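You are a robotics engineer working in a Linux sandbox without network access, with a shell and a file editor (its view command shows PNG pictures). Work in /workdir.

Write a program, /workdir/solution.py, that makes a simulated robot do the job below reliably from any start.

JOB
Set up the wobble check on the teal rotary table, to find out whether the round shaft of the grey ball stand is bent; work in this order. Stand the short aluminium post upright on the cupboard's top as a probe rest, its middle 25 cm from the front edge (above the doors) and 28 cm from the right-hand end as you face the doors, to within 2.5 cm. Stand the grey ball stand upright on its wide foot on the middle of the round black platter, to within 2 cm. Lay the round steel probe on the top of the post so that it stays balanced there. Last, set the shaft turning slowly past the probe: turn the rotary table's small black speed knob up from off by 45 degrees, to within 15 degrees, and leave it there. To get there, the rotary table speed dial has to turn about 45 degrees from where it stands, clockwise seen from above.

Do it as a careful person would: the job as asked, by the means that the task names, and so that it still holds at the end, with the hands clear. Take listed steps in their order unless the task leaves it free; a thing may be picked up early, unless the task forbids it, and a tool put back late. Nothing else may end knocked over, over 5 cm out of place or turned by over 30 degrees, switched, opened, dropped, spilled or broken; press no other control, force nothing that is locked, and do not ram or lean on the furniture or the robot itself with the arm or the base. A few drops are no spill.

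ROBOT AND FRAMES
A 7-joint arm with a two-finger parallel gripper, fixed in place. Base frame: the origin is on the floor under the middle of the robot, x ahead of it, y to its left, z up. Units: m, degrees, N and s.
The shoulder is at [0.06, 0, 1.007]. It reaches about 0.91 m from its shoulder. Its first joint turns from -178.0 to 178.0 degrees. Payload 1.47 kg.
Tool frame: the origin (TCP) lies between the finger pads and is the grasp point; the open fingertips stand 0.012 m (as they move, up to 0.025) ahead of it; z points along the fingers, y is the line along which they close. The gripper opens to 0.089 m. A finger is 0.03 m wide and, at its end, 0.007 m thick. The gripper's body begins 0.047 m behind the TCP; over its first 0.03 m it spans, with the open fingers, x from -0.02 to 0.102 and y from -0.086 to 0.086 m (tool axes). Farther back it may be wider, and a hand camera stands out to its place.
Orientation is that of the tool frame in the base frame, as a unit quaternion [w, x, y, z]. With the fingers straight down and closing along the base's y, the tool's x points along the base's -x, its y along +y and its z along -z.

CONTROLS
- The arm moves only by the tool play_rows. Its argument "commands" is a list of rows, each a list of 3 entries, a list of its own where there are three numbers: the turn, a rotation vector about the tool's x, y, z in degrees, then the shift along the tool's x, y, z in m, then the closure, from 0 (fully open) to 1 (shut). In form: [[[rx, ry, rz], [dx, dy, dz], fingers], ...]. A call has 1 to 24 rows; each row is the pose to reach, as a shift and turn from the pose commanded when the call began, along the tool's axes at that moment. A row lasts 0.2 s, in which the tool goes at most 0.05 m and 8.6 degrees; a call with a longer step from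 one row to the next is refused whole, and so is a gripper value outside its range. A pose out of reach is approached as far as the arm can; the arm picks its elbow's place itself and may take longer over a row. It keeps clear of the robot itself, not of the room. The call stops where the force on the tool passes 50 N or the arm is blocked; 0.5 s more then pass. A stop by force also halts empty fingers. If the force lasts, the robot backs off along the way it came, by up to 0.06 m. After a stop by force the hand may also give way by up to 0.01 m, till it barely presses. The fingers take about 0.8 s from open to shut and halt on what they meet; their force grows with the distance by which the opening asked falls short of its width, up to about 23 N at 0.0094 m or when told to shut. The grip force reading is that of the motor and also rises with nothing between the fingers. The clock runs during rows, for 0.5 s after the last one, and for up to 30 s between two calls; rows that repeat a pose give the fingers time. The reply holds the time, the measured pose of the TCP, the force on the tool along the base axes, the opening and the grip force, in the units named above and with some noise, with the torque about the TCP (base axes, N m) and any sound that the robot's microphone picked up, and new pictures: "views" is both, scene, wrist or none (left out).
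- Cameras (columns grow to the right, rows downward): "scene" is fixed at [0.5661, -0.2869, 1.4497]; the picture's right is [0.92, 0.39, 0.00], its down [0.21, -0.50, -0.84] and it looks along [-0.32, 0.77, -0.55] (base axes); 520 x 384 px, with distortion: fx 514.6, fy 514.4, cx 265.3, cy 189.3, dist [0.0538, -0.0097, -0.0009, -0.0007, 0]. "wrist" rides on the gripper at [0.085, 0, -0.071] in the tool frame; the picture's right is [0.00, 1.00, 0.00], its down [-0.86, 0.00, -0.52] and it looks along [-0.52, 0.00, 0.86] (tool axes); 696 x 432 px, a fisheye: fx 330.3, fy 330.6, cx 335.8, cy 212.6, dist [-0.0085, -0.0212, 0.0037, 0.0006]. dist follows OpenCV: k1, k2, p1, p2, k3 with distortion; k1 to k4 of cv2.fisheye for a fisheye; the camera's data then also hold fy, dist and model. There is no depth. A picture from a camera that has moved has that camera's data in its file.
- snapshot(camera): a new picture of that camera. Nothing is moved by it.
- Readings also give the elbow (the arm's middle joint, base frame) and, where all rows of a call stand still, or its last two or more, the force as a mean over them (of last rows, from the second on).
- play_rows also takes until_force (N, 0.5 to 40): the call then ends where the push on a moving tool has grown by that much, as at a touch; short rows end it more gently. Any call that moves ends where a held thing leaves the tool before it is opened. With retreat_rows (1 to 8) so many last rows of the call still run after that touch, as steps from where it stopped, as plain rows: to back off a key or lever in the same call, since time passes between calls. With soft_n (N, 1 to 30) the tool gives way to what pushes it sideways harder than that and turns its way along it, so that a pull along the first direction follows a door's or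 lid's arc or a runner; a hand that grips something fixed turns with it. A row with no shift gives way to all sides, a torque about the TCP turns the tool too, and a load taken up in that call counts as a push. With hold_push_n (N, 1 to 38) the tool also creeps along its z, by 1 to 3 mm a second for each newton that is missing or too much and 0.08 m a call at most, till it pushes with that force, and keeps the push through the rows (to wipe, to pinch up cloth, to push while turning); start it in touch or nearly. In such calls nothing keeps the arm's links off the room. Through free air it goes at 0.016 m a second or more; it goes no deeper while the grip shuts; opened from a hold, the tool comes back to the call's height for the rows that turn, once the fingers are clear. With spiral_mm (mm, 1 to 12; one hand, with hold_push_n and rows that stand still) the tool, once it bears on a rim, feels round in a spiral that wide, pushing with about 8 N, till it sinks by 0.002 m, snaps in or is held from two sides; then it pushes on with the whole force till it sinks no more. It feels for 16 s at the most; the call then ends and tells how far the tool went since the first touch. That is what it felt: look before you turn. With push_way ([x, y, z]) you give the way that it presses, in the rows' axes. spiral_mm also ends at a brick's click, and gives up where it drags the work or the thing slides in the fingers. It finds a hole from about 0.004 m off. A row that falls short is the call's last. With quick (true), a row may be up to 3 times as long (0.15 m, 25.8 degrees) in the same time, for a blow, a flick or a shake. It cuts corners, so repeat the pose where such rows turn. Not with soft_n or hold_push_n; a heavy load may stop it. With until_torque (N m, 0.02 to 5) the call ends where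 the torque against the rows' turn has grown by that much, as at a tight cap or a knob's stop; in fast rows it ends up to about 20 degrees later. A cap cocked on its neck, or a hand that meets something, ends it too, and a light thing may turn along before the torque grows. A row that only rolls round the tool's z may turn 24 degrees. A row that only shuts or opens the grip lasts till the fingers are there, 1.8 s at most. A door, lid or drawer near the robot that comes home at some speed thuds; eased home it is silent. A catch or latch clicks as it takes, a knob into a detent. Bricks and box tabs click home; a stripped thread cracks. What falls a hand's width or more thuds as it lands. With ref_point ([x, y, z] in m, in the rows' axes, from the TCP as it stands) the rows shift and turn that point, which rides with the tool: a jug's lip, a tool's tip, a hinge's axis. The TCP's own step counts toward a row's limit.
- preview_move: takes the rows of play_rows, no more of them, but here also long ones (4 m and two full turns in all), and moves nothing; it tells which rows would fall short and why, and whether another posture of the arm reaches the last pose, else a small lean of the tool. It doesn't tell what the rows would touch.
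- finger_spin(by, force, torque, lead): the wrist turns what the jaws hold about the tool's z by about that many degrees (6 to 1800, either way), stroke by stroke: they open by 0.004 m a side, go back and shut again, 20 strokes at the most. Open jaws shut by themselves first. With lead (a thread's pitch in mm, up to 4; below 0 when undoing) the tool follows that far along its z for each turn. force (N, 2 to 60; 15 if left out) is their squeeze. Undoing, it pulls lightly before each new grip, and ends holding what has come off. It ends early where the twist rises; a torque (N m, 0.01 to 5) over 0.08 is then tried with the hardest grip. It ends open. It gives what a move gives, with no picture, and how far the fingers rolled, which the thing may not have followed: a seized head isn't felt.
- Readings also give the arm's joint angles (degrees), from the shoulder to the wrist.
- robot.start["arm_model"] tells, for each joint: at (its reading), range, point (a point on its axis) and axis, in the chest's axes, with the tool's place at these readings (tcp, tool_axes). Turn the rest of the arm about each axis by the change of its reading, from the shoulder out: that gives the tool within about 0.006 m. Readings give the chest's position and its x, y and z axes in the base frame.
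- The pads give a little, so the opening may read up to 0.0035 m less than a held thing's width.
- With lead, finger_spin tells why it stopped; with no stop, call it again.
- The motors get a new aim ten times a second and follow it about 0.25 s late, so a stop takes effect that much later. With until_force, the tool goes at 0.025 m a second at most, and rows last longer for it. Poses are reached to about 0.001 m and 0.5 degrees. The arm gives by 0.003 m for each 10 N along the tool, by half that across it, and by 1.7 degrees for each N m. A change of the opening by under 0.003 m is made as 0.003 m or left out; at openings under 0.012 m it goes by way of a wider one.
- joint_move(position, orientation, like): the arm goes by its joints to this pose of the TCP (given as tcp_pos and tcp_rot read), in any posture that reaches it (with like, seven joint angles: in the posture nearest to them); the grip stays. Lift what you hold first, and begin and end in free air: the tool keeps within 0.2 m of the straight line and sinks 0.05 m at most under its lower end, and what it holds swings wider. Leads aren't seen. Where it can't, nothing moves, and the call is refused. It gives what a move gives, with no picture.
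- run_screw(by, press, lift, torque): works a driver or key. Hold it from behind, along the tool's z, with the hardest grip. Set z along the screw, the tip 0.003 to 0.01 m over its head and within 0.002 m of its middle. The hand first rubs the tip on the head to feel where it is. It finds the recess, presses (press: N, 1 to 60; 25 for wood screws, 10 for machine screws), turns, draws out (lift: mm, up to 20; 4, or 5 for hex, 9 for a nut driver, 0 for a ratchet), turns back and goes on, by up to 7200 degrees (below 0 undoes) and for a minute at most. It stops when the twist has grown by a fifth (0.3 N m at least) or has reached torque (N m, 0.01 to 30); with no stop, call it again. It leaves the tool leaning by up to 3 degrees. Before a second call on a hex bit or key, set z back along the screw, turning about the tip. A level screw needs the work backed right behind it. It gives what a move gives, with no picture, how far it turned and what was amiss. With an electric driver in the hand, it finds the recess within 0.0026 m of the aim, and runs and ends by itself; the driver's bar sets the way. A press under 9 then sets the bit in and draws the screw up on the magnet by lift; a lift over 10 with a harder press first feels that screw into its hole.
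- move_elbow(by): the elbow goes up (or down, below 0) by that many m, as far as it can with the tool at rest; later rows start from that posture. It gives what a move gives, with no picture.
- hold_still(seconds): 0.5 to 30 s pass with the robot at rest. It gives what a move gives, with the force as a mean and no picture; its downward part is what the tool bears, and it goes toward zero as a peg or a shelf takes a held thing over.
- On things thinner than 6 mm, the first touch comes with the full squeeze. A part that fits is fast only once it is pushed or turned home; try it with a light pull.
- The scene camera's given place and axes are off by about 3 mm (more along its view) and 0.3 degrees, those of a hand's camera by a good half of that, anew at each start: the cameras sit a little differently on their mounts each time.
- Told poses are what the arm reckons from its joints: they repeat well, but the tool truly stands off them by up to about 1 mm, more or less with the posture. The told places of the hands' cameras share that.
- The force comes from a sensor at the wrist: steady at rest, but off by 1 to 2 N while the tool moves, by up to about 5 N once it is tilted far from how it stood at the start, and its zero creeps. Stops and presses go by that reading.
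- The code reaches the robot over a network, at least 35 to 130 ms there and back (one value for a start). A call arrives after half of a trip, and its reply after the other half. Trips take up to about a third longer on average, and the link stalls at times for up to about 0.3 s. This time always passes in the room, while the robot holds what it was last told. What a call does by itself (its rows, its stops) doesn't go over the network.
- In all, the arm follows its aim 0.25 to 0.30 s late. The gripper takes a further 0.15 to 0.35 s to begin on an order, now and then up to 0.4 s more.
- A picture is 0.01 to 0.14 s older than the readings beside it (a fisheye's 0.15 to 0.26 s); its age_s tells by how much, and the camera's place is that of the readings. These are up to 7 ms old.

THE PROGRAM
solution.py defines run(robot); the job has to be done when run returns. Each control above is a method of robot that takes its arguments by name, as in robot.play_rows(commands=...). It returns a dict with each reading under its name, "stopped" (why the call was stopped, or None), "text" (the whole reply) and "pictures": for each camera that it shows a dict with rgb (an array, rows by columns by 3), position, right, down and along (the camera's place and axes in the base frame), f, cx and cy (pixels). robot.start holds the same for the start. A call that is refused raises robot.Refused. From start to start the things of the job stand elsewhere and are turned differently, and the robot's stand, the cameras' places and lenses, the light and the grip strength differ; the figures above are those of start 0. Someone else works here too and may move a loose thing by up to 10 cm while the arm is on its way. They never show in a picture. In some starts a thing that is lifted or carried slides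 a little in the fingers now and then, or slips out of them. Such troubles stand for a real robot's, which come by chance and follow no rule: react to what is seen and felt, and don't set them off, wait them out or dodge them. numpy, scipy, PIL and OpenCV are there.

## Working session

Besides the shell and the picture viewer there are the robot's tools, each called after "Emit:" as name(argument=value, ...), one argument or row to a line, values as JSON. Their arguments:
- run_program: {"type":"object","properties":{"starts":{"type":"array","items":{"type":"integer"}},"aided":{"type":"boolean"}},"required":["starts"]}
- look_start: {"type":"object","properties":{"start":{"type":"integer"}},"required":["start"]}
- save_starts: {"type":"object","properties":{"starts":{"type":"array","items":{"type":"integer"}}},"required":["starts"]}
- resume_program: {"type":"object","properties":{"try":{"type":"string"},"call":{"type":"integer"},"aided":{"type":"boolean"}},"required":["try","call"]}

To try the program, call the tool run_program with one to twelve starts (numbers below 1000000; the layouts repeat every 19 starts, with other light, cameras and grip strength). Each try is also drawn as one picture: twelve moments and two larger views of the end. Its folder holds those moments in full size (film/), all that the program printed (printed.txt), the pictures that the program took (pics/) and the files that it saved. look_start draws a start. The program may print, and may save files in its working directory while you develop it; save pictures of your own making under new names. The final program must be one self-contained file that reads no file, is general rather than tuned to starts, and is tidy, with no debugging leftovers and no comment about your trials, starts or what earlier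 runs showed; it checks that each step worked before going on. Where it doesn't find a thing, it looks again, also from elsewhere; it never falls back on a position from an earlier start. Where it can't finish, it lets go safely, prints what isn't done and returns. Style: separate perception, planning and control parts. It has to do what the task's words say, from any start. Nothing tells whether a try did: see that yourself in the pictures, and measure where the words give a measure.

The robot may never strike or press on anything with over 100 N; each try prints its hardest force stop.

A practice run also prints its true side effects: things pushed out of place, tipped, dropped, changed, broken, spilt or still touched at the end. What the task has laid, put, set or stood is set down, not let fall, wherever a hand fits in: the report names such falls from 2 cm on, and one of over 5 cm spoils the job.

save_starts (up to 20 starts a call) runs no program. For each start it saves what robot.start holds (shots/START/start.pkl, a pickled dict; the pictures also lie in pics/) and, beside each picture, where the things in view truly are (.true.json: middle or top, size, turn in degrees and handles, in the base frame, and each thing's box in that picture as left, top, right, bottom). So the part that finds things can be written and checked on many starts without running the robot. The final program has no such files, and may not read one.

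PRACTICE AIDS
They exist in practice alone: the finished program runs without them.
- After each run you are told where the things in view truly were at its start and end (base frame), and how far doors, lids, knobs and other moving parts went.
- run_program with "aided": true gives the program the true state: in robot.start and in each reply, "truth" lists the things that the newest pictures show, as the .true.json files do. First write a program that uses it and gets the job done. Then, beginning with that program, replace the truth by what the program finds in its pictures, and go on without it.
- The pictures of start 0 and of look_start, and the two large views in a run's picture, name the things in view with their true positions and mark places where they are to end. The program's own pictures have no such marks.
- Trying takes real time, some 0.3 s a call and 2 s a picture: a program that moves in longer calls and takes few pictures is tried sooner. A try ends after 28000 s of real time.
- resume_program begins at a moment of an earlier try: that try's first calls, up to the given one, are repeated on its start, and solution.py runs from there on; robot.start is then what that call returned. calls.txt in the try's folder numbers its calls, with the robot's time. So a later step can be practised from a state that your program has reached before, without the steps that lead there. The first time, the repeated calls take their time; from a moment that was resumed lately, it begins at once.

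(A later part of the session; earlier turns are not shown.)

Emit:
run_program(
  starts=[3012,3013,3014,3015,3016,3017,3018,3019,3020,3021,3022,3023],
)

```text
start 3012: the program ran to its end; ended at 191 s after 94 calls; force stops 0; side effects: none; picture: runs/042_start3012/film.png
truly, at the start (base frame, m): short aluminium post middle [0.519, 0.277, 0.924], turned 84.0 degrees; side cupboard top top [0.506, 0.72, 0.82], turned -90.0 degrees; grey ball stand middle [0.462, 0.382, 0.851], turned -148.0 degrees; platter top top [0.525, 0.22, 0.884], turned 180.0 degrees; steel probe middle [0.384, 0.402, 0.828], turned -86.0 degrees; short post top top [0.519, 0.277, 0.964], turned 72.0 degrees; rotary table speed dial middle [0.4, 0.22, 0.887], turned to 0.0 degrees (shut 0.0, open 180.0); rotary table platter middle [0.525, 0.22, 0.88], turned to -0.0 degrees (shut 0.0, open 360.0); rotary table middle [0.48, 0.22, 0.847], turned 180.0 degrees
truly, at the end (base frame, m): short aluminium post middle [0.526, 0.35, 0.86], turned 90.0 degrees; side cupboard top top [0.506, 0.72, 0.82], turned -90.0 degrees; grey ball stand middle [0.524, 0.222, 0.915], turned -163.0 degrees; platter top top [0.525, 0.22, 0.884], turned -179.0 degrees; steel probe middle [0.525, 0.352, 0.908], turned -90.0 degrees; short post top top [0.526, 0.35, 0.9], turned 78.0 degrees; rotary table speed dial middle [0.4, 0.22, 0.887], turned to 45.3 degrees (shut 0.0, open 180.0); rotary table platter middle [0.525, 0.22, 0.88], turned to 1.4 degrees (shut 0.0, open 360.0); rotary table middle [0.48, 0.22, 0.847], turned -180.0 degrees; rotary table plug middle [0.738, 0.36, 0.95], turned -90.0 degrees; rotary table cord middle [0.681, 0.304, 0.845]; charger plug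 middle [0.738, 0.5, 0.95], turned -90.0 degrees; right charger spring contact middle [0.396, 0.512, 0.844], slid to -0.0 (shut 0.0, open 0.003); battery charger middle [0.42, 0.54, 0.833], turned 180.0 degrees; charger cord middle [0.624, 0.53, 0.84]; left charger spring contact middle [0.397, 0.568, 0.844], slid to -0.0 (shut 0.0, open 0.003)
truly, parts that move: rotary table speed dial turns from 0 (shut) to 180 (open) degrees: 0 at the start, 0 to 45.4 on the way, 45.3 at the end; rotary table platter turns from 0 (shut) to 360 (open) degrees: -0 at the start, -0 to 1.4 on the way, 1.4 at the end; left charger spring contact slides from 0 (shut) to 3 (open) mm: -0 at the start, -0 to -0 on the way, -0 at the end; right charger spring contact slides from 0 (shut) to 3 (open) mm: -0 at the start, -0 to -0 on the way, -0 at the end; right side cupboard door turns from 0 (shut) to 108 (open) degrees: 0 at the start, 0 to 0 on the way, 0 at the end
The wobble check is set up.

start 3013: the program ran to its end; ended at 236 s after 110 calls; force stops 0; side effects: none; picture: runs/042_start3013/film.png
truly, at the start (base frame, m): short aluminium post middle [0.5, 0.263, 0.924], turned 147.0 degrees; side cupboard top top [0.506, 0.72, 0.82], turned -90.0 degrees; grey ball stand middle [0.439, 0.352, 0.851], turned 84.0 degrees; platter top top [0.525, 0.22, 0.884], turned 180.0 degrees; steel probe middle [0.315, 0.389, 0.828], turned 145.0 degrees; short post top top [0.5, 0.263, 0.964], turned 135.0 degrees; rotary table speed dial middle [0.4, 0.22, 0.887], turned to 0.0 degrees (shut 0.0, open 180.0); rotary table platter middle [0.525, 0.22, 0.88], turned to -0.0 degrees (shut 0.0, open 360.0); rotary table middle [0.48, 0.22, 0.847], turned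 180.0 degrees
truly, at the end (base frame, m): short aluminium post middle [0.528, 0.35, 0.86], turned 180.0 degrees; side cupboard top top [0.506, 0.72, 0.82], turned -90.0 degrees; grey ball stand middle [0.527, 0.218, 0.915], turned 69.0 degrees; platter top top [0.525, 0.22, 0.884], turned 180.0 degrees; steel probe middle [0.528, 0.352, 0.908], turned 90.0 degrees; short post top top [0.528, 0.35, 0.9], turned 168.0 degrees; rotary table speed dial middle [0.4, 0.22, 0.887], turned to 44.3 degrees (shut 0.0, open 180.0); rotary table platter middle [0.525, 0.22, 0.88], turned to -0.3 degrees (shut 0.0, open 360.0); rotary table middle [0.48, 0.22, 0.847], turned 180.0 degrees; rotary table plug middle [0.738, 0.36, 0.95], turned -90.0 degrees; rotary table cord middle [0.681, 0.304, 0.845]; charger plug middle [0.738, 0.5, 0.95], turned -90.0 degrees; battery charger middle [0.42, 0.54, 0.833], turned 180.0 degrees; charger cord middle [0.624, 0.53, 0.84]; left charger spring contact middle [0.397, 0.568, 0.844], slid to -0.0 (shut 0.0, open 0.003)
truly, parts that move: rotary table speed dial turns from 0 (shut) to 180 (open) degrees: 0 at the start, 0 to 44.3 on the way, 44.3 at the end; rotary table platter turns from 0 (shut) to 360 (open) degrees: -0 at the start, -0.6 to -0 on the way, -0.3 at the end; right charger spring contact slides from 0 (shut) to 3 (open) mm: -0 at the start, -0 to -0 on the way, -0 at the end; left charger spring contact slides from 0 (shut) to 3 (open) mm: -0 at the start, -0 to -0 on the way, -0 at the end; right side cupboard door turns from 0 (shut) to 108 (open) degrees: 0 at the start, 0 to 0 on the way, 0 at the end
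Trouble: the post slipped out of the fingers.
The wobble check is set up.

start 3014: the program ran to its end; ended at 207 s after 94 calls; force stops 0; side effects: none; picture: runs/042_start3014/film.png
truly, at the start (base frame, m): short aluminium post middle [0.522, 0.246, 0.924], turned 132.0 degrees; side cupboard top top [0.506, 0.72, 0.82], turned -90.0 degrees; grey ball stand middle [0.482, 0.429, 0.851], turned -77.0 degrees; platter top top [0.525, 0.22, 0.884], turned 180.0 degrees; steel probe middle [0.368, 0.394, 0.828], turned 13.0 degrees; short post top top [0.522, 0.246, 0.964], turned 120.0 degrees; rotary table speed dial middle [0.4, 0.22, 0.887], turned to 0.0 degrees (shut 0.0, open 180.0); battery charger middle [0.42, 0.54, 0.833], turned 180.0 degrees; white rechargeable battery middle [0.37, 0.672, 0.831], turned 180.0 degrees; rotary table middle [0.48, 0.22, 0.847], turned 180.0 degrees; rotary table platter middle [0.525, 0.22, 0.88], turned to -0.0 degrees (shut 0.0, open 360.0)
truly, at the end (base frame, m): short aluminium post middle [0.527, 0.349, 0.86], turned 180.0 degrees; side cupboard top top [0.506, 0.72, 0.82], turned -90.0 degrees; grey ball stand middle [0.526, 0.219, 0.915], turned -92.0 degrees; platter top top [0.525, 0.22, 0.884], turned -179.0 degrees; steel probe middle [0.525, 0.346, 0.908], turned 90.0 degrees; short post top top [0.527, 0.349, 0.9], turned 168.0 degrees; rotary table speed dial middle [0.4, 0.22, 0.887], turned to 45.4 degrees (shut 0.0, open 180.0); rotary table platter middle [0.525, 0.22, 0.88], turned to 0.5 degrees (shut 0.0, open 360.0); rotary table middle [0.48, 0.22, 0.847], turned 180.0 degrees; rotary table plug middle [0.738, 0.36, 0.95], turned -90.0 degrees; rotary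 table cord middle [0.681, 0.304, 0.845]; charger plug middle [0.738, 0.5, 0.95], turned -90.0 degrees; right charger spring contact middle [0.396, 0.512, 0.844], slid to -0.0 (shut 0.0, open 0.003); battery charger middle [0.42, 0.54, 0.833], turned 180.0 degrees; charger cord middle [0.624, 0.53, 0.84]; left charger spring contact middle [0.397, 0.568, 0.844], slid to -0.0 (shut 0.0, open 0.003)
truly, parts that move: rotary table speed dial turns from 0 (shut) to 180 (open) degrees: 0 at the start, 0 to 45.4 on the way, 45.4 at the end; rotary table platter turns from 0 (shut) to 360 (open) degrees: -0 at the start, -0.4 to 0.5 on the way, 0.5 at the end; left charger spring contact slides from 0 (shut) to 3 (open) mm: -0 at the start, -0 to -0 on the way, -0 at the end; right charger spring contact slides from 0 (shut) to 3 (open) mm: -0 at the start, -0 to -0 on the way, -0 at the end
The wobble check is set up.

start 3015: the program ran to its end; ended at 197 s after 94 calls; force stops 0; side effects: none; picture: runs/042_start3015/film.png
truly, at the start (base frame, m): short aluminium post middle [0.489, 0.221, 0.924], turned -20.0 degrees; side cupboard top top [0.506, 0.72, 0.82], turned -90.0 degrees; grey ball stand middle [0.432, 0.392, 0.851], turned -56.0 degrees; platter top top [0.525, 0.22, 0.884], turned 180.0 degrees; steel probe middle [0.35, 0.4, 0.828], turned -90.0 degrees; short post top top [0.489, 0.221, 0.964], turned -32.0 degrees; rotary table speed dial middle [0.4, 0.22, 0.887], turned to 0.0 degrees (shut 0.0, open 180.0); right charger spring contact middle [0.396, 0.512, 0.844], slid to -0.0 (shut 0.0, open 0.003)
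truly, at the end (base frame, m): short aluminium post middle [0.526, 0.352, 0.86], turned 0.0 degrees; side cupboard top top [0.506, 0.72, 0.82], turned -90.0 degrees; grey ball stand middle [0.526, 0.221, 0.915], turned -71.0 degrees; platter top top [0.525, 0.22, 0.884], turned -179.0 degrees; steel probe middle [0.529, 0.352, 0.908], turned -90.0 degrees; short post top top [0.526, 0.352, 0.9], turned -12.0 degrees; rotary table speed dial middle [0.4, 0.22, 0.887], turned to 46.4 degrees (shut 0.0, open 180.0); rotary table platter middle [0.525, 0.22, 0.88], turned to 1.1 degrees (shut 0.0, open 360.0); rotary table middle [0.48, 0.22, 0.847], turned -180.0 degrees; rotary table plug middle [0.738, 0.36, 0.95], turned -90.0 degrees; rotary table cord middle [0.681, 0.304, 0.845]; charger plug middle [0.738, 0.5, 0.95], turned -90.0 degrees; right charger spring contact middle [0.396, 0.512, 0.844], slid to -0.0 (shut 0.0, open 0.003); battery charger middle [0.42, 0.54, 0.833], turned -180.0 degrees; charger cord middle [0.623, 0.53, 0.84]; left charger spring contact middle [0.396, 0.568, 0.844], slid to -0.0 (shut 0.0, open 0.003)
truly, parts that move: rotary table speed dial turns from 0 (shut) to 180 (open) degrees: 0 at the start, 0 to 46.4 on the way, 46.4 at the end; right charger spring contact slides from 0 (shut) to 3 (open) mm: -0 at the start, -0 to -0 on the way, -0 at the end; rotary table platter turns from 0 (shut) to 360 (open) degrees: -0 at the start, -0 to 1.2 on the way, 1.1 at the end; left charger spring contact slides from 0 (shut) to 3 (open) mm: -0 at the start, -0 to -0 on the way, -0 at the end; right side cupboard door turns from 0 (shut) to 108 (open) degrees: 0 at the start, 0 to 0 on the way, 0 at the end
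The wobble check is set up.

start 3016: the program ran to its end; ended at 198 s after 94 calls; force stops 0; side effects: none; picture: runs/042_start3016/film.png
truly, at the start (base frame, m): short aluminium post middle [0.525, 0.22, 0.924], turned 180.0 degrees; side cupboard top top [0.506, 0.72, 0.82], turned -90.0 degrees; grey ball stand middle [0.482, 0.426, 0.851], turned 162.0 degrees; platter top top [0.525, 0.22, 0.884], turned 180.0 degrees; steel probe middle [0.395, 0.409, 0.828], turned 42.0 degrees; short post top top [0.525, 0.22, 0.964], turned 168.0 degrees; rotary table speed dial middle [0.4, 0.22, 0.887], turned to 0.0 degrees (shut 0.0, open 180.0); rotary table platter middle [0.525, 0.22, 0.88], turned to -0.0 degrees (shut 0.0, open 360.0); rotary table middle [0.48, 0.22, 0.847], turned 180.0 degrees
truly, at the end (base frame, m): short aluminium post middle [0.527, 0.351, 0.86], turned -180.0 degrees; side cupboard top top [0.506, 0.72, 0.82], turned -90.0 degrees; grey ball stand middle [0.527, 0.217, 0.915], turned 147.0 degrees; platter top top [0.525, 0.22, 0.884], turned -179.0 degrees; steel probe middle [0.527, 0.347, 0.908], turned 90.0 degrees; short post top top [0.527, 0.351, 0.9], turned 168.0 degrees; rotary table speed dial middle [0.4, 0.22, 0.887], turned to 45.4 degrees (shut 0.0, open 180.0); rotary table platter middle [0.525, 0.22, 0.88], turned to 1.1 degrees (shut 0.0, open 360.0); rotary table middle [0.48, 0.22, 0.847], turned 180.0 degrees; rotary table plug middle [0.738, 0.36, 0.95], turned -90.0 degrees; rotary table cord middle [0.681, 0.304, 0.845]; charger plug middle [0.738, 0.5, 0.95], turned -90.0 degrees; right charger spring contact middle [0.396, 0.512, 0.844], slid to -0.0 (shut 0.0, open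 0.003); battery charger middle [0.42, 0.54, 0.833], turned 180.0 degrees; charger cord middle [0.624, 0.53, 0.84]; left charger spring contact middle [0.397, 0.568, 0.844], slid to -0.0 (shut 0.0, open 0.003)
truly, parts that move: rotary table speed dial turns from 0 (shut) to 180 (open) degrees: 0 at the start, 0 to 45.4 on the way, 45.4 at the end; rotary table platter turns from 0 (shut) to 360 (open) degrees: -0 at the start, -0 to 1.1 on the way, 1.1 at the end; right charger spring contact slides from 0 (shut) to 3 (open) mm: -0 at the start, -0 to -0 on the way, -0 at the end; left charger spring contact slides from 0 (shut) to 3 (open) mm: -0 at the start, -0 to -0 on the way, -0 at the end
The wobble check is set up.

start 3017: the program ran to its end; ended at 308 s after 150 calls; force stops 0; side effects: none; picture: runs/042_start3017/film.png
truly, at the start (base frame, m): short aluminium post middle [0.525, 0.253, 0.924], turned 156.0 degrees; side cupboard top top [0.506, 0.72, 0.82], turned -90.0 degrees; grey ball stand middle [0.454, 0.356, 0.851], turned -157.0 degrees; platter top top [0.525, 0.22, 0.884], turned 180.0 degrees; steel probe middle [0.35, 0.4, 0.828], turned -90.0 degrees; short post top top [0.525, 0.253, 0.964], turned 144.0 degrees; rotary table speed dial middle [0.4, 0.22, 0.887], turned to 0.0 degrees (shut 0.0, open 180.0); rotary table platter middle [0.525, 0.22, 0.88], turned to -0.0 degrees (shut 0.0, open 360.0); rotary table middle [0.48, 0.22, 0.847], turned 180.0 degrees
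truly, at the end (base frame, m): short aluminium post middle [0.526, 0.352, 0.86], turned 180.0 degrees; side cupboard top top [0.506, 0.72, 0.82], turned -90.0 degrees; grey ball stand middle [0.527, 0.221, 0.915], turned -172.0 degrees; platter top top [0.525, 0.22, 0.884], turned 179.0 degrees; steel probe middle [0.527, 0.355, 0.908], turned -91.0 degrees; short post top top [0.526, 0.352, 0.9], turned 168.0 degrees; rotary table speed dial middle [0.4, 0.22, 0.887], turned to 45.1 degrees (shut 0.0, open 180.0); rotary table platter middle [0.525, 0.22, 0.88], turned to -0.7 degrees (shut 0.0, open 360.0); rotary table middle [0.48, 0.22, 0.847], turned -180.0 degrees; rotary table plug middle [0.738, 0.36, 0.95], turned -90.0 degrees; rotary table cord middle [0.681, 0.304, 0.845]; right charger spring contact middle [0.397, 0.512, 0.844], slid to -0.0 (shut 0.0, open 0.003); charger plug middle [0.738, 0.5, 0.95], turned -90.0 degrees; battery charger middle [0.42, 0.54, 0.833], turned -180.0 degrees; charger cord middle [0.624, 0.53, 0.84]; left charger spring contact middle [0.397, 0.568, 0.844], slid to -0.0 (shut 0.0, open 0.003)
truly, parts that move: rotary table speed dial turns from 0 (shut) to 180 (open) degrees: 0 at the start, 0 to 45.1 on the way, 45.1 at the end; rotary table platter turns from 0 (shut) to 360 (open) degrees: -0 at the start, -0.7 to -0 on the way, -0.7 at the end; right charger spring contact slides from 0 (shut) to 3 (open) mm: -0 at the start, -0 to -0 on the way, -0 at the end; left charger spring contact slides from 0 (shut) to 3 (open) mm: -0 at the start, -0 to -0 on the way, -0 at the end; right side cupboard door turns from 0 (shut) to 108 (open) degrees: 0 at the start, 0 to 0 on the way, 0 at the end
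Trouble: the probe slipped out of the fingers.
Trouble: the probe slipped out of the fingers.
Trouble: the probe slipped out of the fingers.
The wobble check is set up.

start 3018: the program ran to its end; ended at 226 s after 104 calls; force stops 0; side effects: none; picture: runs/042_start3018/film.png
truly, at the start (base frame, m): short aluminium post middle [0.575, 0.282, 0.924], turned 73.0 degrees; side cupboard top top [0.202, 0.584, 0.82], turned -45.0 degrees; grey ball stand middle [0.396, 0.365, 0.851], turned 121.0 degrees; platter top top [0.569, 0.244, 0.884], turned -135.0 degrees; steel probe middle [0.344, 0.271, 0.828], turned -131.0 degrees; short post top top [0.575, 0.282, 0.964], turned 61.0 degrees; rotary table speed dial middle [0.481, 0.156, 0.887], turned to 0.0 degrees (shut 0.0, open 180.0); rotary table middle [0.537, 0.212, 0.847], turned -135.0 degrees; rotary table platter middle [0.569, 0.244, 0.88], turned to -0.0 degrees (shut 0.0, open 360.0)
truly, at the end (base frame, m): short aluminium post middle [0.479, 0.337, 0.86], turned 45.0 degrees; side cupboard top top [0.202, 0.584, 0.82], turned -45.0 degrees; grey ball stand middle [0.57, 0.244, 0.915], turned 106.0 degrees; platter top top [0.569, 0.244, 0.884], turned -135.0 degrees; steel probe middle [0.48, 0.339, 0.908], turned 134.0 degrees; short post top top [0.479, 0.337, 0.9], turned 33.0 degrees; rotary table speed dial middle [0.481, 0.156, 0.887], turned to 44.6 degrees (shut 0.0, open 180.0); rotary table platter middle [0.569, 0.244, 0.88], turned to -0.0 degrees (shut 0.0, open 360.0); rotary table middle [0.537, 0.212, 0.847], turned -135.0 degrees; rotary table plug middle [0.621, 0.494, 0.95], turned -45.0 degrees; rotary table cord middle [0.619, 0.414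, 0.845]; charger plug middle [0.522, 0.593, 0.95], turned -45.0 degrees; right charger spring contact middle [0.272, 0.359, 0.844], slid to -0.0 (shut 0.0, open 0.003); battery charger middle [0.269, 0.396, 0.833], turned -135.0 degrees; charger cord middle [0.419, 0.533, 0.84]; left charger spring contact middle [0.232, 0.399, 0.844], slid to -0.0 (shut 0.0, open 0.003)
truly, parts that move: rotary table speed dial turns from 0 (shut) to 180 (open) degrees: 0 at the start, 0 to 44.8 on the way, 44.6 at the end; rotary table platter turns from 0 (shut) to 360 (open) degrees: -0 at the start, -0 to 0.2 on the way, -0 at the end; left charger spring contact slides from 0 (shut) to 3 (open) mm: -0 at the start, -0 to -0 on the way, -0 at the end; right charger spring contact slides from 0 (shut) to 3 (open) mm: -0 at the start, -0 to -0 on the way, -0 at the end
Trouble: the probe is not where it was seen.
The wobble check is set up.

start 3019: the program ran to its end; ended at 201 s after 94 calls; force stops 0; side effects: none; picture: runs/042_start3019/film.png
truly, at the start (base frame, m): short aluminium post middle [0.525, 0.22, 0.924], turned 180.0 degrees; side cupboard top top [0.506, 0.72, 0.82], turned -90.0 degrees; grey ball stand middle [0.489, 0.417, 0.851], turned -146.0 degrees; platter top top [0.525, 0.22, 0.884], turned 180.0 degrees; steel probe middle [0.391, 0.408, 0.828], turned 152.0 degrees; short post top top [0.525, 0.22, 0.964], turned 168.0 degrees; rotary table speed dial middle [0.4, 0.22, 0.887], turned to 0.0 degrees (shut 0.0, open 180.0); left charger spring contact middle [0.396, 0.568, 0.844], slid to -0.0 (shut 0.0, open 0.003); battery charger middle [0.42, 0.54, 0.833], turned -180.0 degrees; rotary table middle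 [0.48, 0.22, 0.847], turned 180.0 degrees
truly, at the end (base frame, m): short aluminium post middle [0.527, 0.351, 0.86], turned 180.0 degrees; side cupboard top top [0.506, 0.72, 0.82], turned -90.0 degrees; grey ball stand middle [0.526, 0.219, 0.915], turned -161.0 degrees; platter top top [0.525, 0.22, 0.884], turned -180.0 degrees; steel probe middle [0.527, 0.352, 0.908], turned 90.0 degrees; short post top top [0.527, 0.351, 0.9], turned 168.0 degrees; rotary table speed dial middle [0.4, 0.22, 0.887], turned to 45.7 degrees (shut 0.0, open 180.0); rotary table platter middle [0.525, 0.22, 0.88], turned to 0.2 degrees (shut 0.0, open 360.0); rotary table middle [0.48, 0.22, 0.847], turned 180.0 degrees; rotary table plug middle [0.738, 0.36, 0.95], turned -90.0 degrees; rotary table cord middle [0.681, 0.304, 0.845]; charger plug middle [0.738, 0.5, 0.95], turned -90.0 degrees; right charger spring contact middle [0.396, 0.512, 0.844], slid to -0.0 (shut 0.0, open 0.003); battery charger middle [0.42, 0.54, 0.833], turned -180.0 degrees; charger cord middle [0.623, 0.53, 0.84]; left charger spring contact middle [0.396, 0.568, 0.844], slid to -0.0 (shut 0.0, open 0.003)
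truly, parts that move: rotary table speed dial turns from 0 (shut) to 180 (open) degrees: 0 at the start, 0 to 45.8 on the way, 45.7 at the end; left charger spring contact slides from 0 (shut) to 3 (open) mm: -0 at the start, -0 to -0 on the way, -0 at the end; rotary table platter turns from 0 (shut) to 360 (open) degrees: -0 at the start, -0 to 0.5 on the way, 0.2 at the end; right charger spring contact slides from 0 (shut) to 3 (open) mm: -0 at the start, -0 to -0 on the way, -0 at the end
The wobble check is set up.

start 3020: the program ran to its end; ended at 209 s after 94 calls; force stops 0; side effects: none; picture: runs/042_start3020/film.png
truly, at the start (base frame, m): short aluminium post middle [0.531, 0.31, 0.924], turned 171.0 degrees; side cupboard top top [0.506, 0.77, 0.82], turned -90.0 degrees; grey ball stand middle [0.464, 0.418, 0.851], turned -74.0 degrees; platter top top [0.525, 0.27, 0.884], turned 180.0 degrees; steel probe middle [0.35, 0.45, 0.828], turned -90.0 degrees; short post top top [0.531, 0.31, 0.964], turned 159.0 degrees; rotary table speed dial middle [0.4, 0.27, 0.887], turned to 0.0 degrees (shut 0.0, open 180.0); right charger spring contact middle [0.396, 0.562, 0.844], slid to -0.0 (shut 0.0, open 0.003)
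truly, at the end (base frame, m): short aluminium post middle [0.525, 0.397, 0.86], turned 165.0 degrees; side cupboard top top [0.506, 0.77, 0.82], turned -90.0 degrees; grey ball stand middle [0.527, 0.266, 0.915], turned -89.0 degrees; platter top top [0.525, 0.27, 0.884], turned -180.0 degrees; steel probe middle [0.522, 0.394, 0.908], turned -90.0 degrees; short post top top [0.525, 0.397, 0.9], turned 153.0 degrees; rotary table speed dial middle [0.4, 0.27, 0.887], turned to 44.4 degrees (shut 0.0, open 180.0); rotary table platter middle [0.525, 0.27, 0.88], turned to 0.2 degrees (shut 0.0, open 360.0); rotary table middle [0.48, 0.27, 0.847], turned -180.0 degrees; rotary table plug middle [0.738, 0.41, 0.95], turned -90.0 degrees; rotary table cord middle [0.681, 0.354, 0.845]; charger plug middle [0.738, 0.55, 0.95], turned -90.0 degrees; right charger spring contact middle [0.396, 0.562, 0.844], slid to -0.0 (shut 0.0, open 0.003); battery charger middle [0.42, 0.59, 0.833], turned 180.0 degrees; charger cord middle [0.624, 0.58, 0.84]; left charger spring contact middle [0.397, 0.618, 0.844], slid to -0.0 (shut 0.0, open 0.003)
truly, parts that move: rotary table speed dial turns from 0 (shut) to 180 (open) degrees: 0 at the start, 0 to 44.4 on the way, 44.4 at the end; right charger spring contact slides from 0 (shut) to 3 (open) mm: -0 at the start, -0 to -0 on the way, -0 at the end; rotary table platter turns from 0 (shut) to 360 (open) degrees: -0 at the start, -0 to 0.9 on the way, 0.2 at the end; left charger spring contact slides from 0 (shut) to 3 (open) mm: -0 at the start, -0 to -0 on the way, -0 at the end; right side cupboard door turns from 0 (shut) to 108 (open) degrees: 0 at the start, 0 to 0 on the way, 0 at the end
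The wobble check is set up.

start 3021: the program ran to its end; ended at 199 s after 94 calls; force stops 0; side effects: none; picture: runs/042_start3021/film.png
truly, at the start (base frame, m): short aluminium post middle [0.509, 0.29, 0.924], turned 97.0 degrees; side cupboard top top [0.506, 0.77, 0.82], turned -90.0 degrees; grey ball stand middle [0.455, 0.419, 0.851], turned 151.0 degrees; platter top top [0.525, 0.27, 0.884], turned 180.0 degrees; steel probe middle [0.333, 0.434, 0.828], turned 106.0 degrees; short post top top [0.509, 0.29, 0.964], turned 85.0 degrees; rotary table speed dial middle [0.4, 0.27, 0.887], turned to 0.0 degrees (shut 0.0, open 180.0); rotary table platter middle [0.525, 0.27, 0.88], turned to -0.0 degrees (shut 0.0, open 360.0); rotary table middle [0.48, 0.27, 0.847], turned 180.0 degrees
truly, at the end (base frame, m): short aluminium post middle [0.526, 0.403, 0.86], turned 90.0 degrees; side cupboard top top [0.506, 0.77, 0.82], turned -90.0 degrees; grey ball stand middle [0.525, 0.272, 0.915], turned 136.0 degrees; platter top top [0.525, 0.27, 0.884], turned 180.0 degrees; steel probe middle [0.527, 0.404, 0.908], turned 90.0 degrees; short post top top [0.526, 0.403, 0.9], turned 78.0 degrees; rotary table speed dial middle [0.4, 0.27, 0.887], turned to 43.8 degrees (shut 0.0, open 180.0); rotary table platter middle [0.525, 0.27, 0.88], turned to -0.2 degrees (shut 0.0, open 360.0); rotary table middle [0.48, 0.27, 0.847], turned -180.0 degrees; rotary table plug middle [0.738, 0.41, 0.95], turned -90.0 degrees; rotary table cord middle [0.681, 0.354, 0.845]; charger plug middle [0.738, 0.55, 0.95], turned -90.0 degrees; battery charger middle [0.42, 0.59, 0.833], turned 180.0 degrees; charger cord middle [0.624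, 0.58, 0.84]; left charger spring contact middle [0.397, 0.618, 0.844], slid to -0.0 (shut 0.0, open 0.003)
truly, parts that move: rotary table speed dial turns from 0 (shut) to 180 (open) degrees: 0 at the start, 0 to 43.8 on the way, 43.8 at the end; rotary table platter turns from 0 (shut) to 360 (open) degrees: -0 at the start, -0.8 to -0 on the way, -0.2 at the end; right charger spring contact slides from 0 (shut) to 3 (open) mm: -0 at the start, -0 to -0 on the way, -0 at the end; left charger spring contact slides from 0 (shut) to 3 (open) mm: -0 at the start, -0 to -0 on the way, -0 at the end; right side cupboard door turns from 0 (shut) to 108 (open) degrees: 0 at the start, 0 to 0 on the way, 0 at the end
The wobble check is set up.

start 3022: the program ran to its end; ended at 201 s after 94 calls; force stops 0; side effects: none; picture: runs/042_start3022/film.png
truly, at the start (base frame, m): short aluminium post middle [0.492, 0.263, 0.924], turned -111.0 degrees; side cupboard top top [0.506, 0.77, 0.82], turned -90.0 degrees; grey ball stand middle [0.455, 0.423, 0.851], turned -155.0 degrees; platter top top [0.525, 0.27, 0.884], turned 180.0 degrees; steel probe middle [0.363, 0.45, 0.828], turned 12.0 degrees; short post top top [0.492, 0.263, 0.964], turned -123.0 degrees; rotary table speed dial middle [0.4, 0.27, 0.887], turned to 0.0 degrees (shut 0.0, open 180.0)
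truly, at the end (base frame, m): short aluminium post middle [0.525, 0.399, 0.86], turned -90.0 degrees; side cupboard top top [0.506, 0.77, 0.82], turned -90.0 degrees; grey ball stand middle [0.523, 0.269, 0.915], turned -170.0 degrees; platter top top [0.525, 0.27, 0.884], turned -179.0 degrees; steel probe middle [0.527, 0.396, 0.908], turned 90.0 degrees; short post top top [0.525, 0.399, 0.9], turned -102.0 degrees; rotary table speed dial middle [0.4, 0.27, 0.887], turned to 44.2 degrees (shut 0.0, open 180.0); rotary table platter middle [0.525, 0.27, 0.88], turned to 0.9 degrees (shut 0.0, open 360.0); rotary table middle [0.48, 0.27, 0.847], turned 180.0 degrees; rotary table plug middle [0.738, 0.41, 0.95], turned -90.0 degrees; rotary table cord middle [0.681, 0.354, 0.845]; charger plug middle [0.738, 0.55, 0.95], turned -90.0 degrees; battery charger middle [0.42, 0.59, 0.833], turned 180.0 degrees; charger cord middle [0.624, 0.58, 0.84]; left charger spring contact middle [0.397, 0.618, 0.844], slid to -0.0 (shut 0.0, open 0.003)
truly, parts that move: rotary table speed dial turns from 0 (shut) to 180 (open) degrees: 0 at the start, 0 to 44.2 on the way, 44.2 at the end; rotary table platter turns from 0 (shut) to 360 (open) degrees: 0 at the start, 0 to 1 on the way, 0.9 at the end; left charger spring contact slides from 0 (shut) to 3 (open) mm: -0 at the start, -0 to -0 on the way, -0 at the end; right charger spring contact slides from 0 (shut) to 3 (open) mm: -0 at the start, -0 to -0 on the way, -0 at the end; right side cupboard door turns from 0 (shut) to 108 (open) degrees: 0 at the start, 0 to 0 on the way, 0 at the end
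The wobble check is set up.

start 3023: the program ran to its end; ended at 233 s after 112 calls; force stops 0; side effects: none; picture: runs/042_start3023/film.png
truly, at the start (base frame, m): short aluminium post middle [0.499, 0.292, 0.924], turned 34.0 degrees; side cupboard top top [0.506, 0.77, 0.82], turned -90.0 degrees; grey ball stand middle [0.441, 0.408, 0.851], turned 159.0 degrees; platter top top [0.525, 0.27, 0.884], turned 180.0 degrees; steel probe middle [0.35, 0.45, 0.828], turned -90.0 degrees; short post top top [0.499, 0.292, 0.964], turned 22.0 degrees; rotary table speed dial middle [0.4, 0.27, 0.887], turned to 0.0 degrees (shut 0.0, open 180.0); rotary table platter middle [0.525, 0.27, 0.88], turned to -0.0 degrees (shut 0.0, open 360.0); rotary table middle [0.48, 0.27, 0.847], turned 180.0 degrees
truly, at the end (base frame, m): short aluminium post middle [0.526, 0.403, 0.86], turned 0.0 degrees; side cupboard top top [0.506, 0.77, 0.82], turned -90.0 degrees; grey ball stand middle [0.523, 0.273, 0.915], turned 145.0 degrees; platter top top [0.525, 0.27, 0.884], turned 177.0 degrees; steel probe middle [0.525, 0.4, 0.908], turned -90.0 degrees; short post top top [0.526, 0.403, 0.9], turned -12.0 degrees; rotary table speed dial middle [0.4, 0.27, 0.887], turned to 46.4 degrees (shut 0.0, open 180.0); rotary table platter middle [0.525, 0.27, 0.88], turned to -2.5 degrees (shut 0.0, open 360.0); rotary table middle [0.48, 0.27, 0.847], turned 180.0 degrees; rotary table plug middle [0.738, 0.41, 0.95], turned -90.0 degrees; rotary table cord middle [0.681, 0.354, 0.845]; charger plug middle [0.738, 0.55, 0.95], turned -90.0 degrees; right charger spring contact middle [0.396, 0.562, 0.844], slid to -0.0 (shut 0.0, open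 0.003); battery charger middle [0.42, 0.59, 0.833], turned -180.0 degrees; charger cord middle [0.623, 0.58, 0.84]; left charger spring contact middle [0.396, 0.618, 0.844], slid to -0.0 (shut 0.0, open 0.003)
truly, parts that move: rotary table speed dial turns from 0 (shut) to 180 (open) degrees: 0 at the start, 0 to 46.4 on the way, 46.4 at the end; rotary table platter turns from 0 (shut) to 360 (open) degrees: -0 at the start, -2.6 to -0 on the way, -2.5 at the end; right charger spring contact slides from 0 (shut) to 3 (open) mm: -0 at the start, -0 to -0 on the way, -0 at the end; left charger spring contact slides from 0 (shut) to 3 (open) mm: -0 at the start, -0 to -0 on the way, -0 at the end
Trouble: the probe slipped out of the fingers.
The wobble check is set up.
```

View /workdir/runs/042_start3017/film.png

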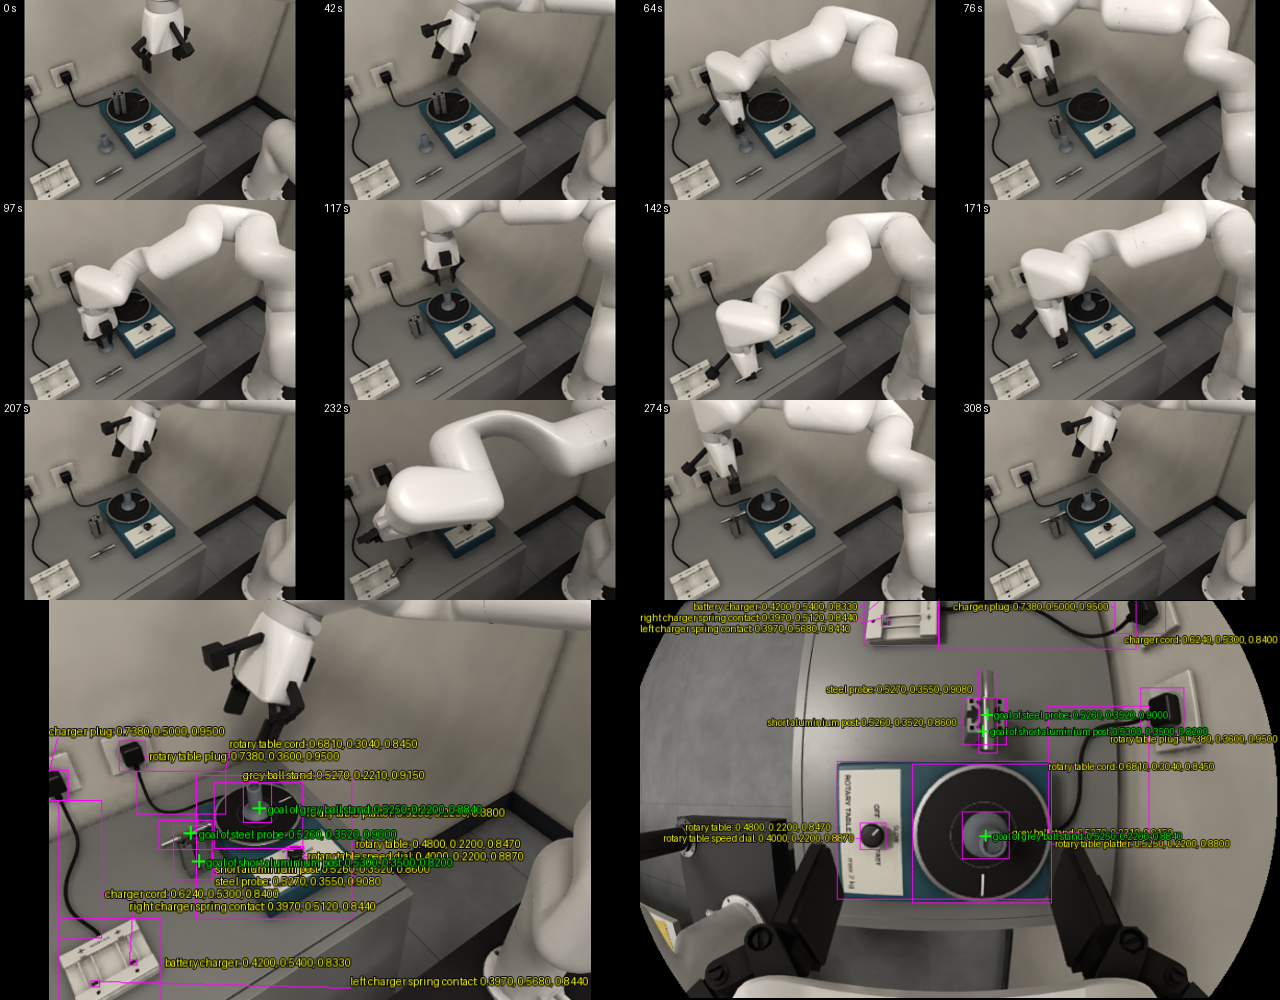

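View /workdir/runs/042_start3018/film.png

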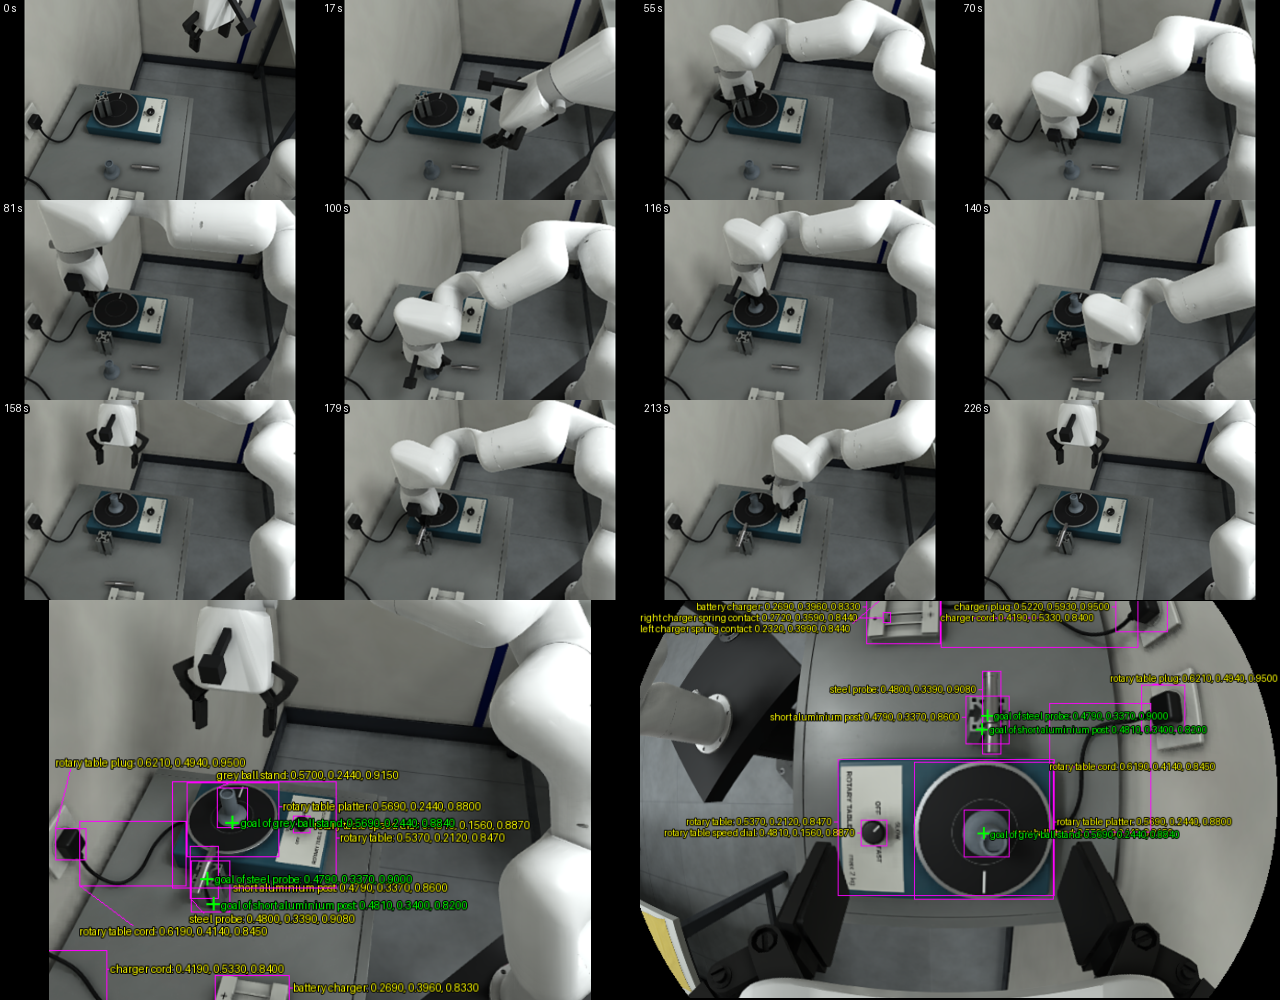

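```bash
cd /workdir; md5sum solution.py runs/040_start3000/solution.py runs/042_start3023/solution.py; tail -5 solution.py; cat runs/04[02]_*/printed.txt | sort | uniq -c
```

```text
ccc7ff12287520d193f0822ac6708032  solution.py
ccc7ff12287520d193f0822ac6708032  runs/040_start3000/solution.py
ccc7ff12287520d193f0822ac6708032  runs/042_start3023/solution.py
        _, world.knob_angle = read_knob(self.look(), world.bench)


def run(robot):
    Job(robot).run()
     24 The wobble check is set up.
      1 Trouble: the ball stand is not where it was seen.
      2 Trouble: the post slipped out of the fingers.
      3 Trouble: the probe is not where it was seen.
      5 Trouble: the probe slipped out of the fingers.
```

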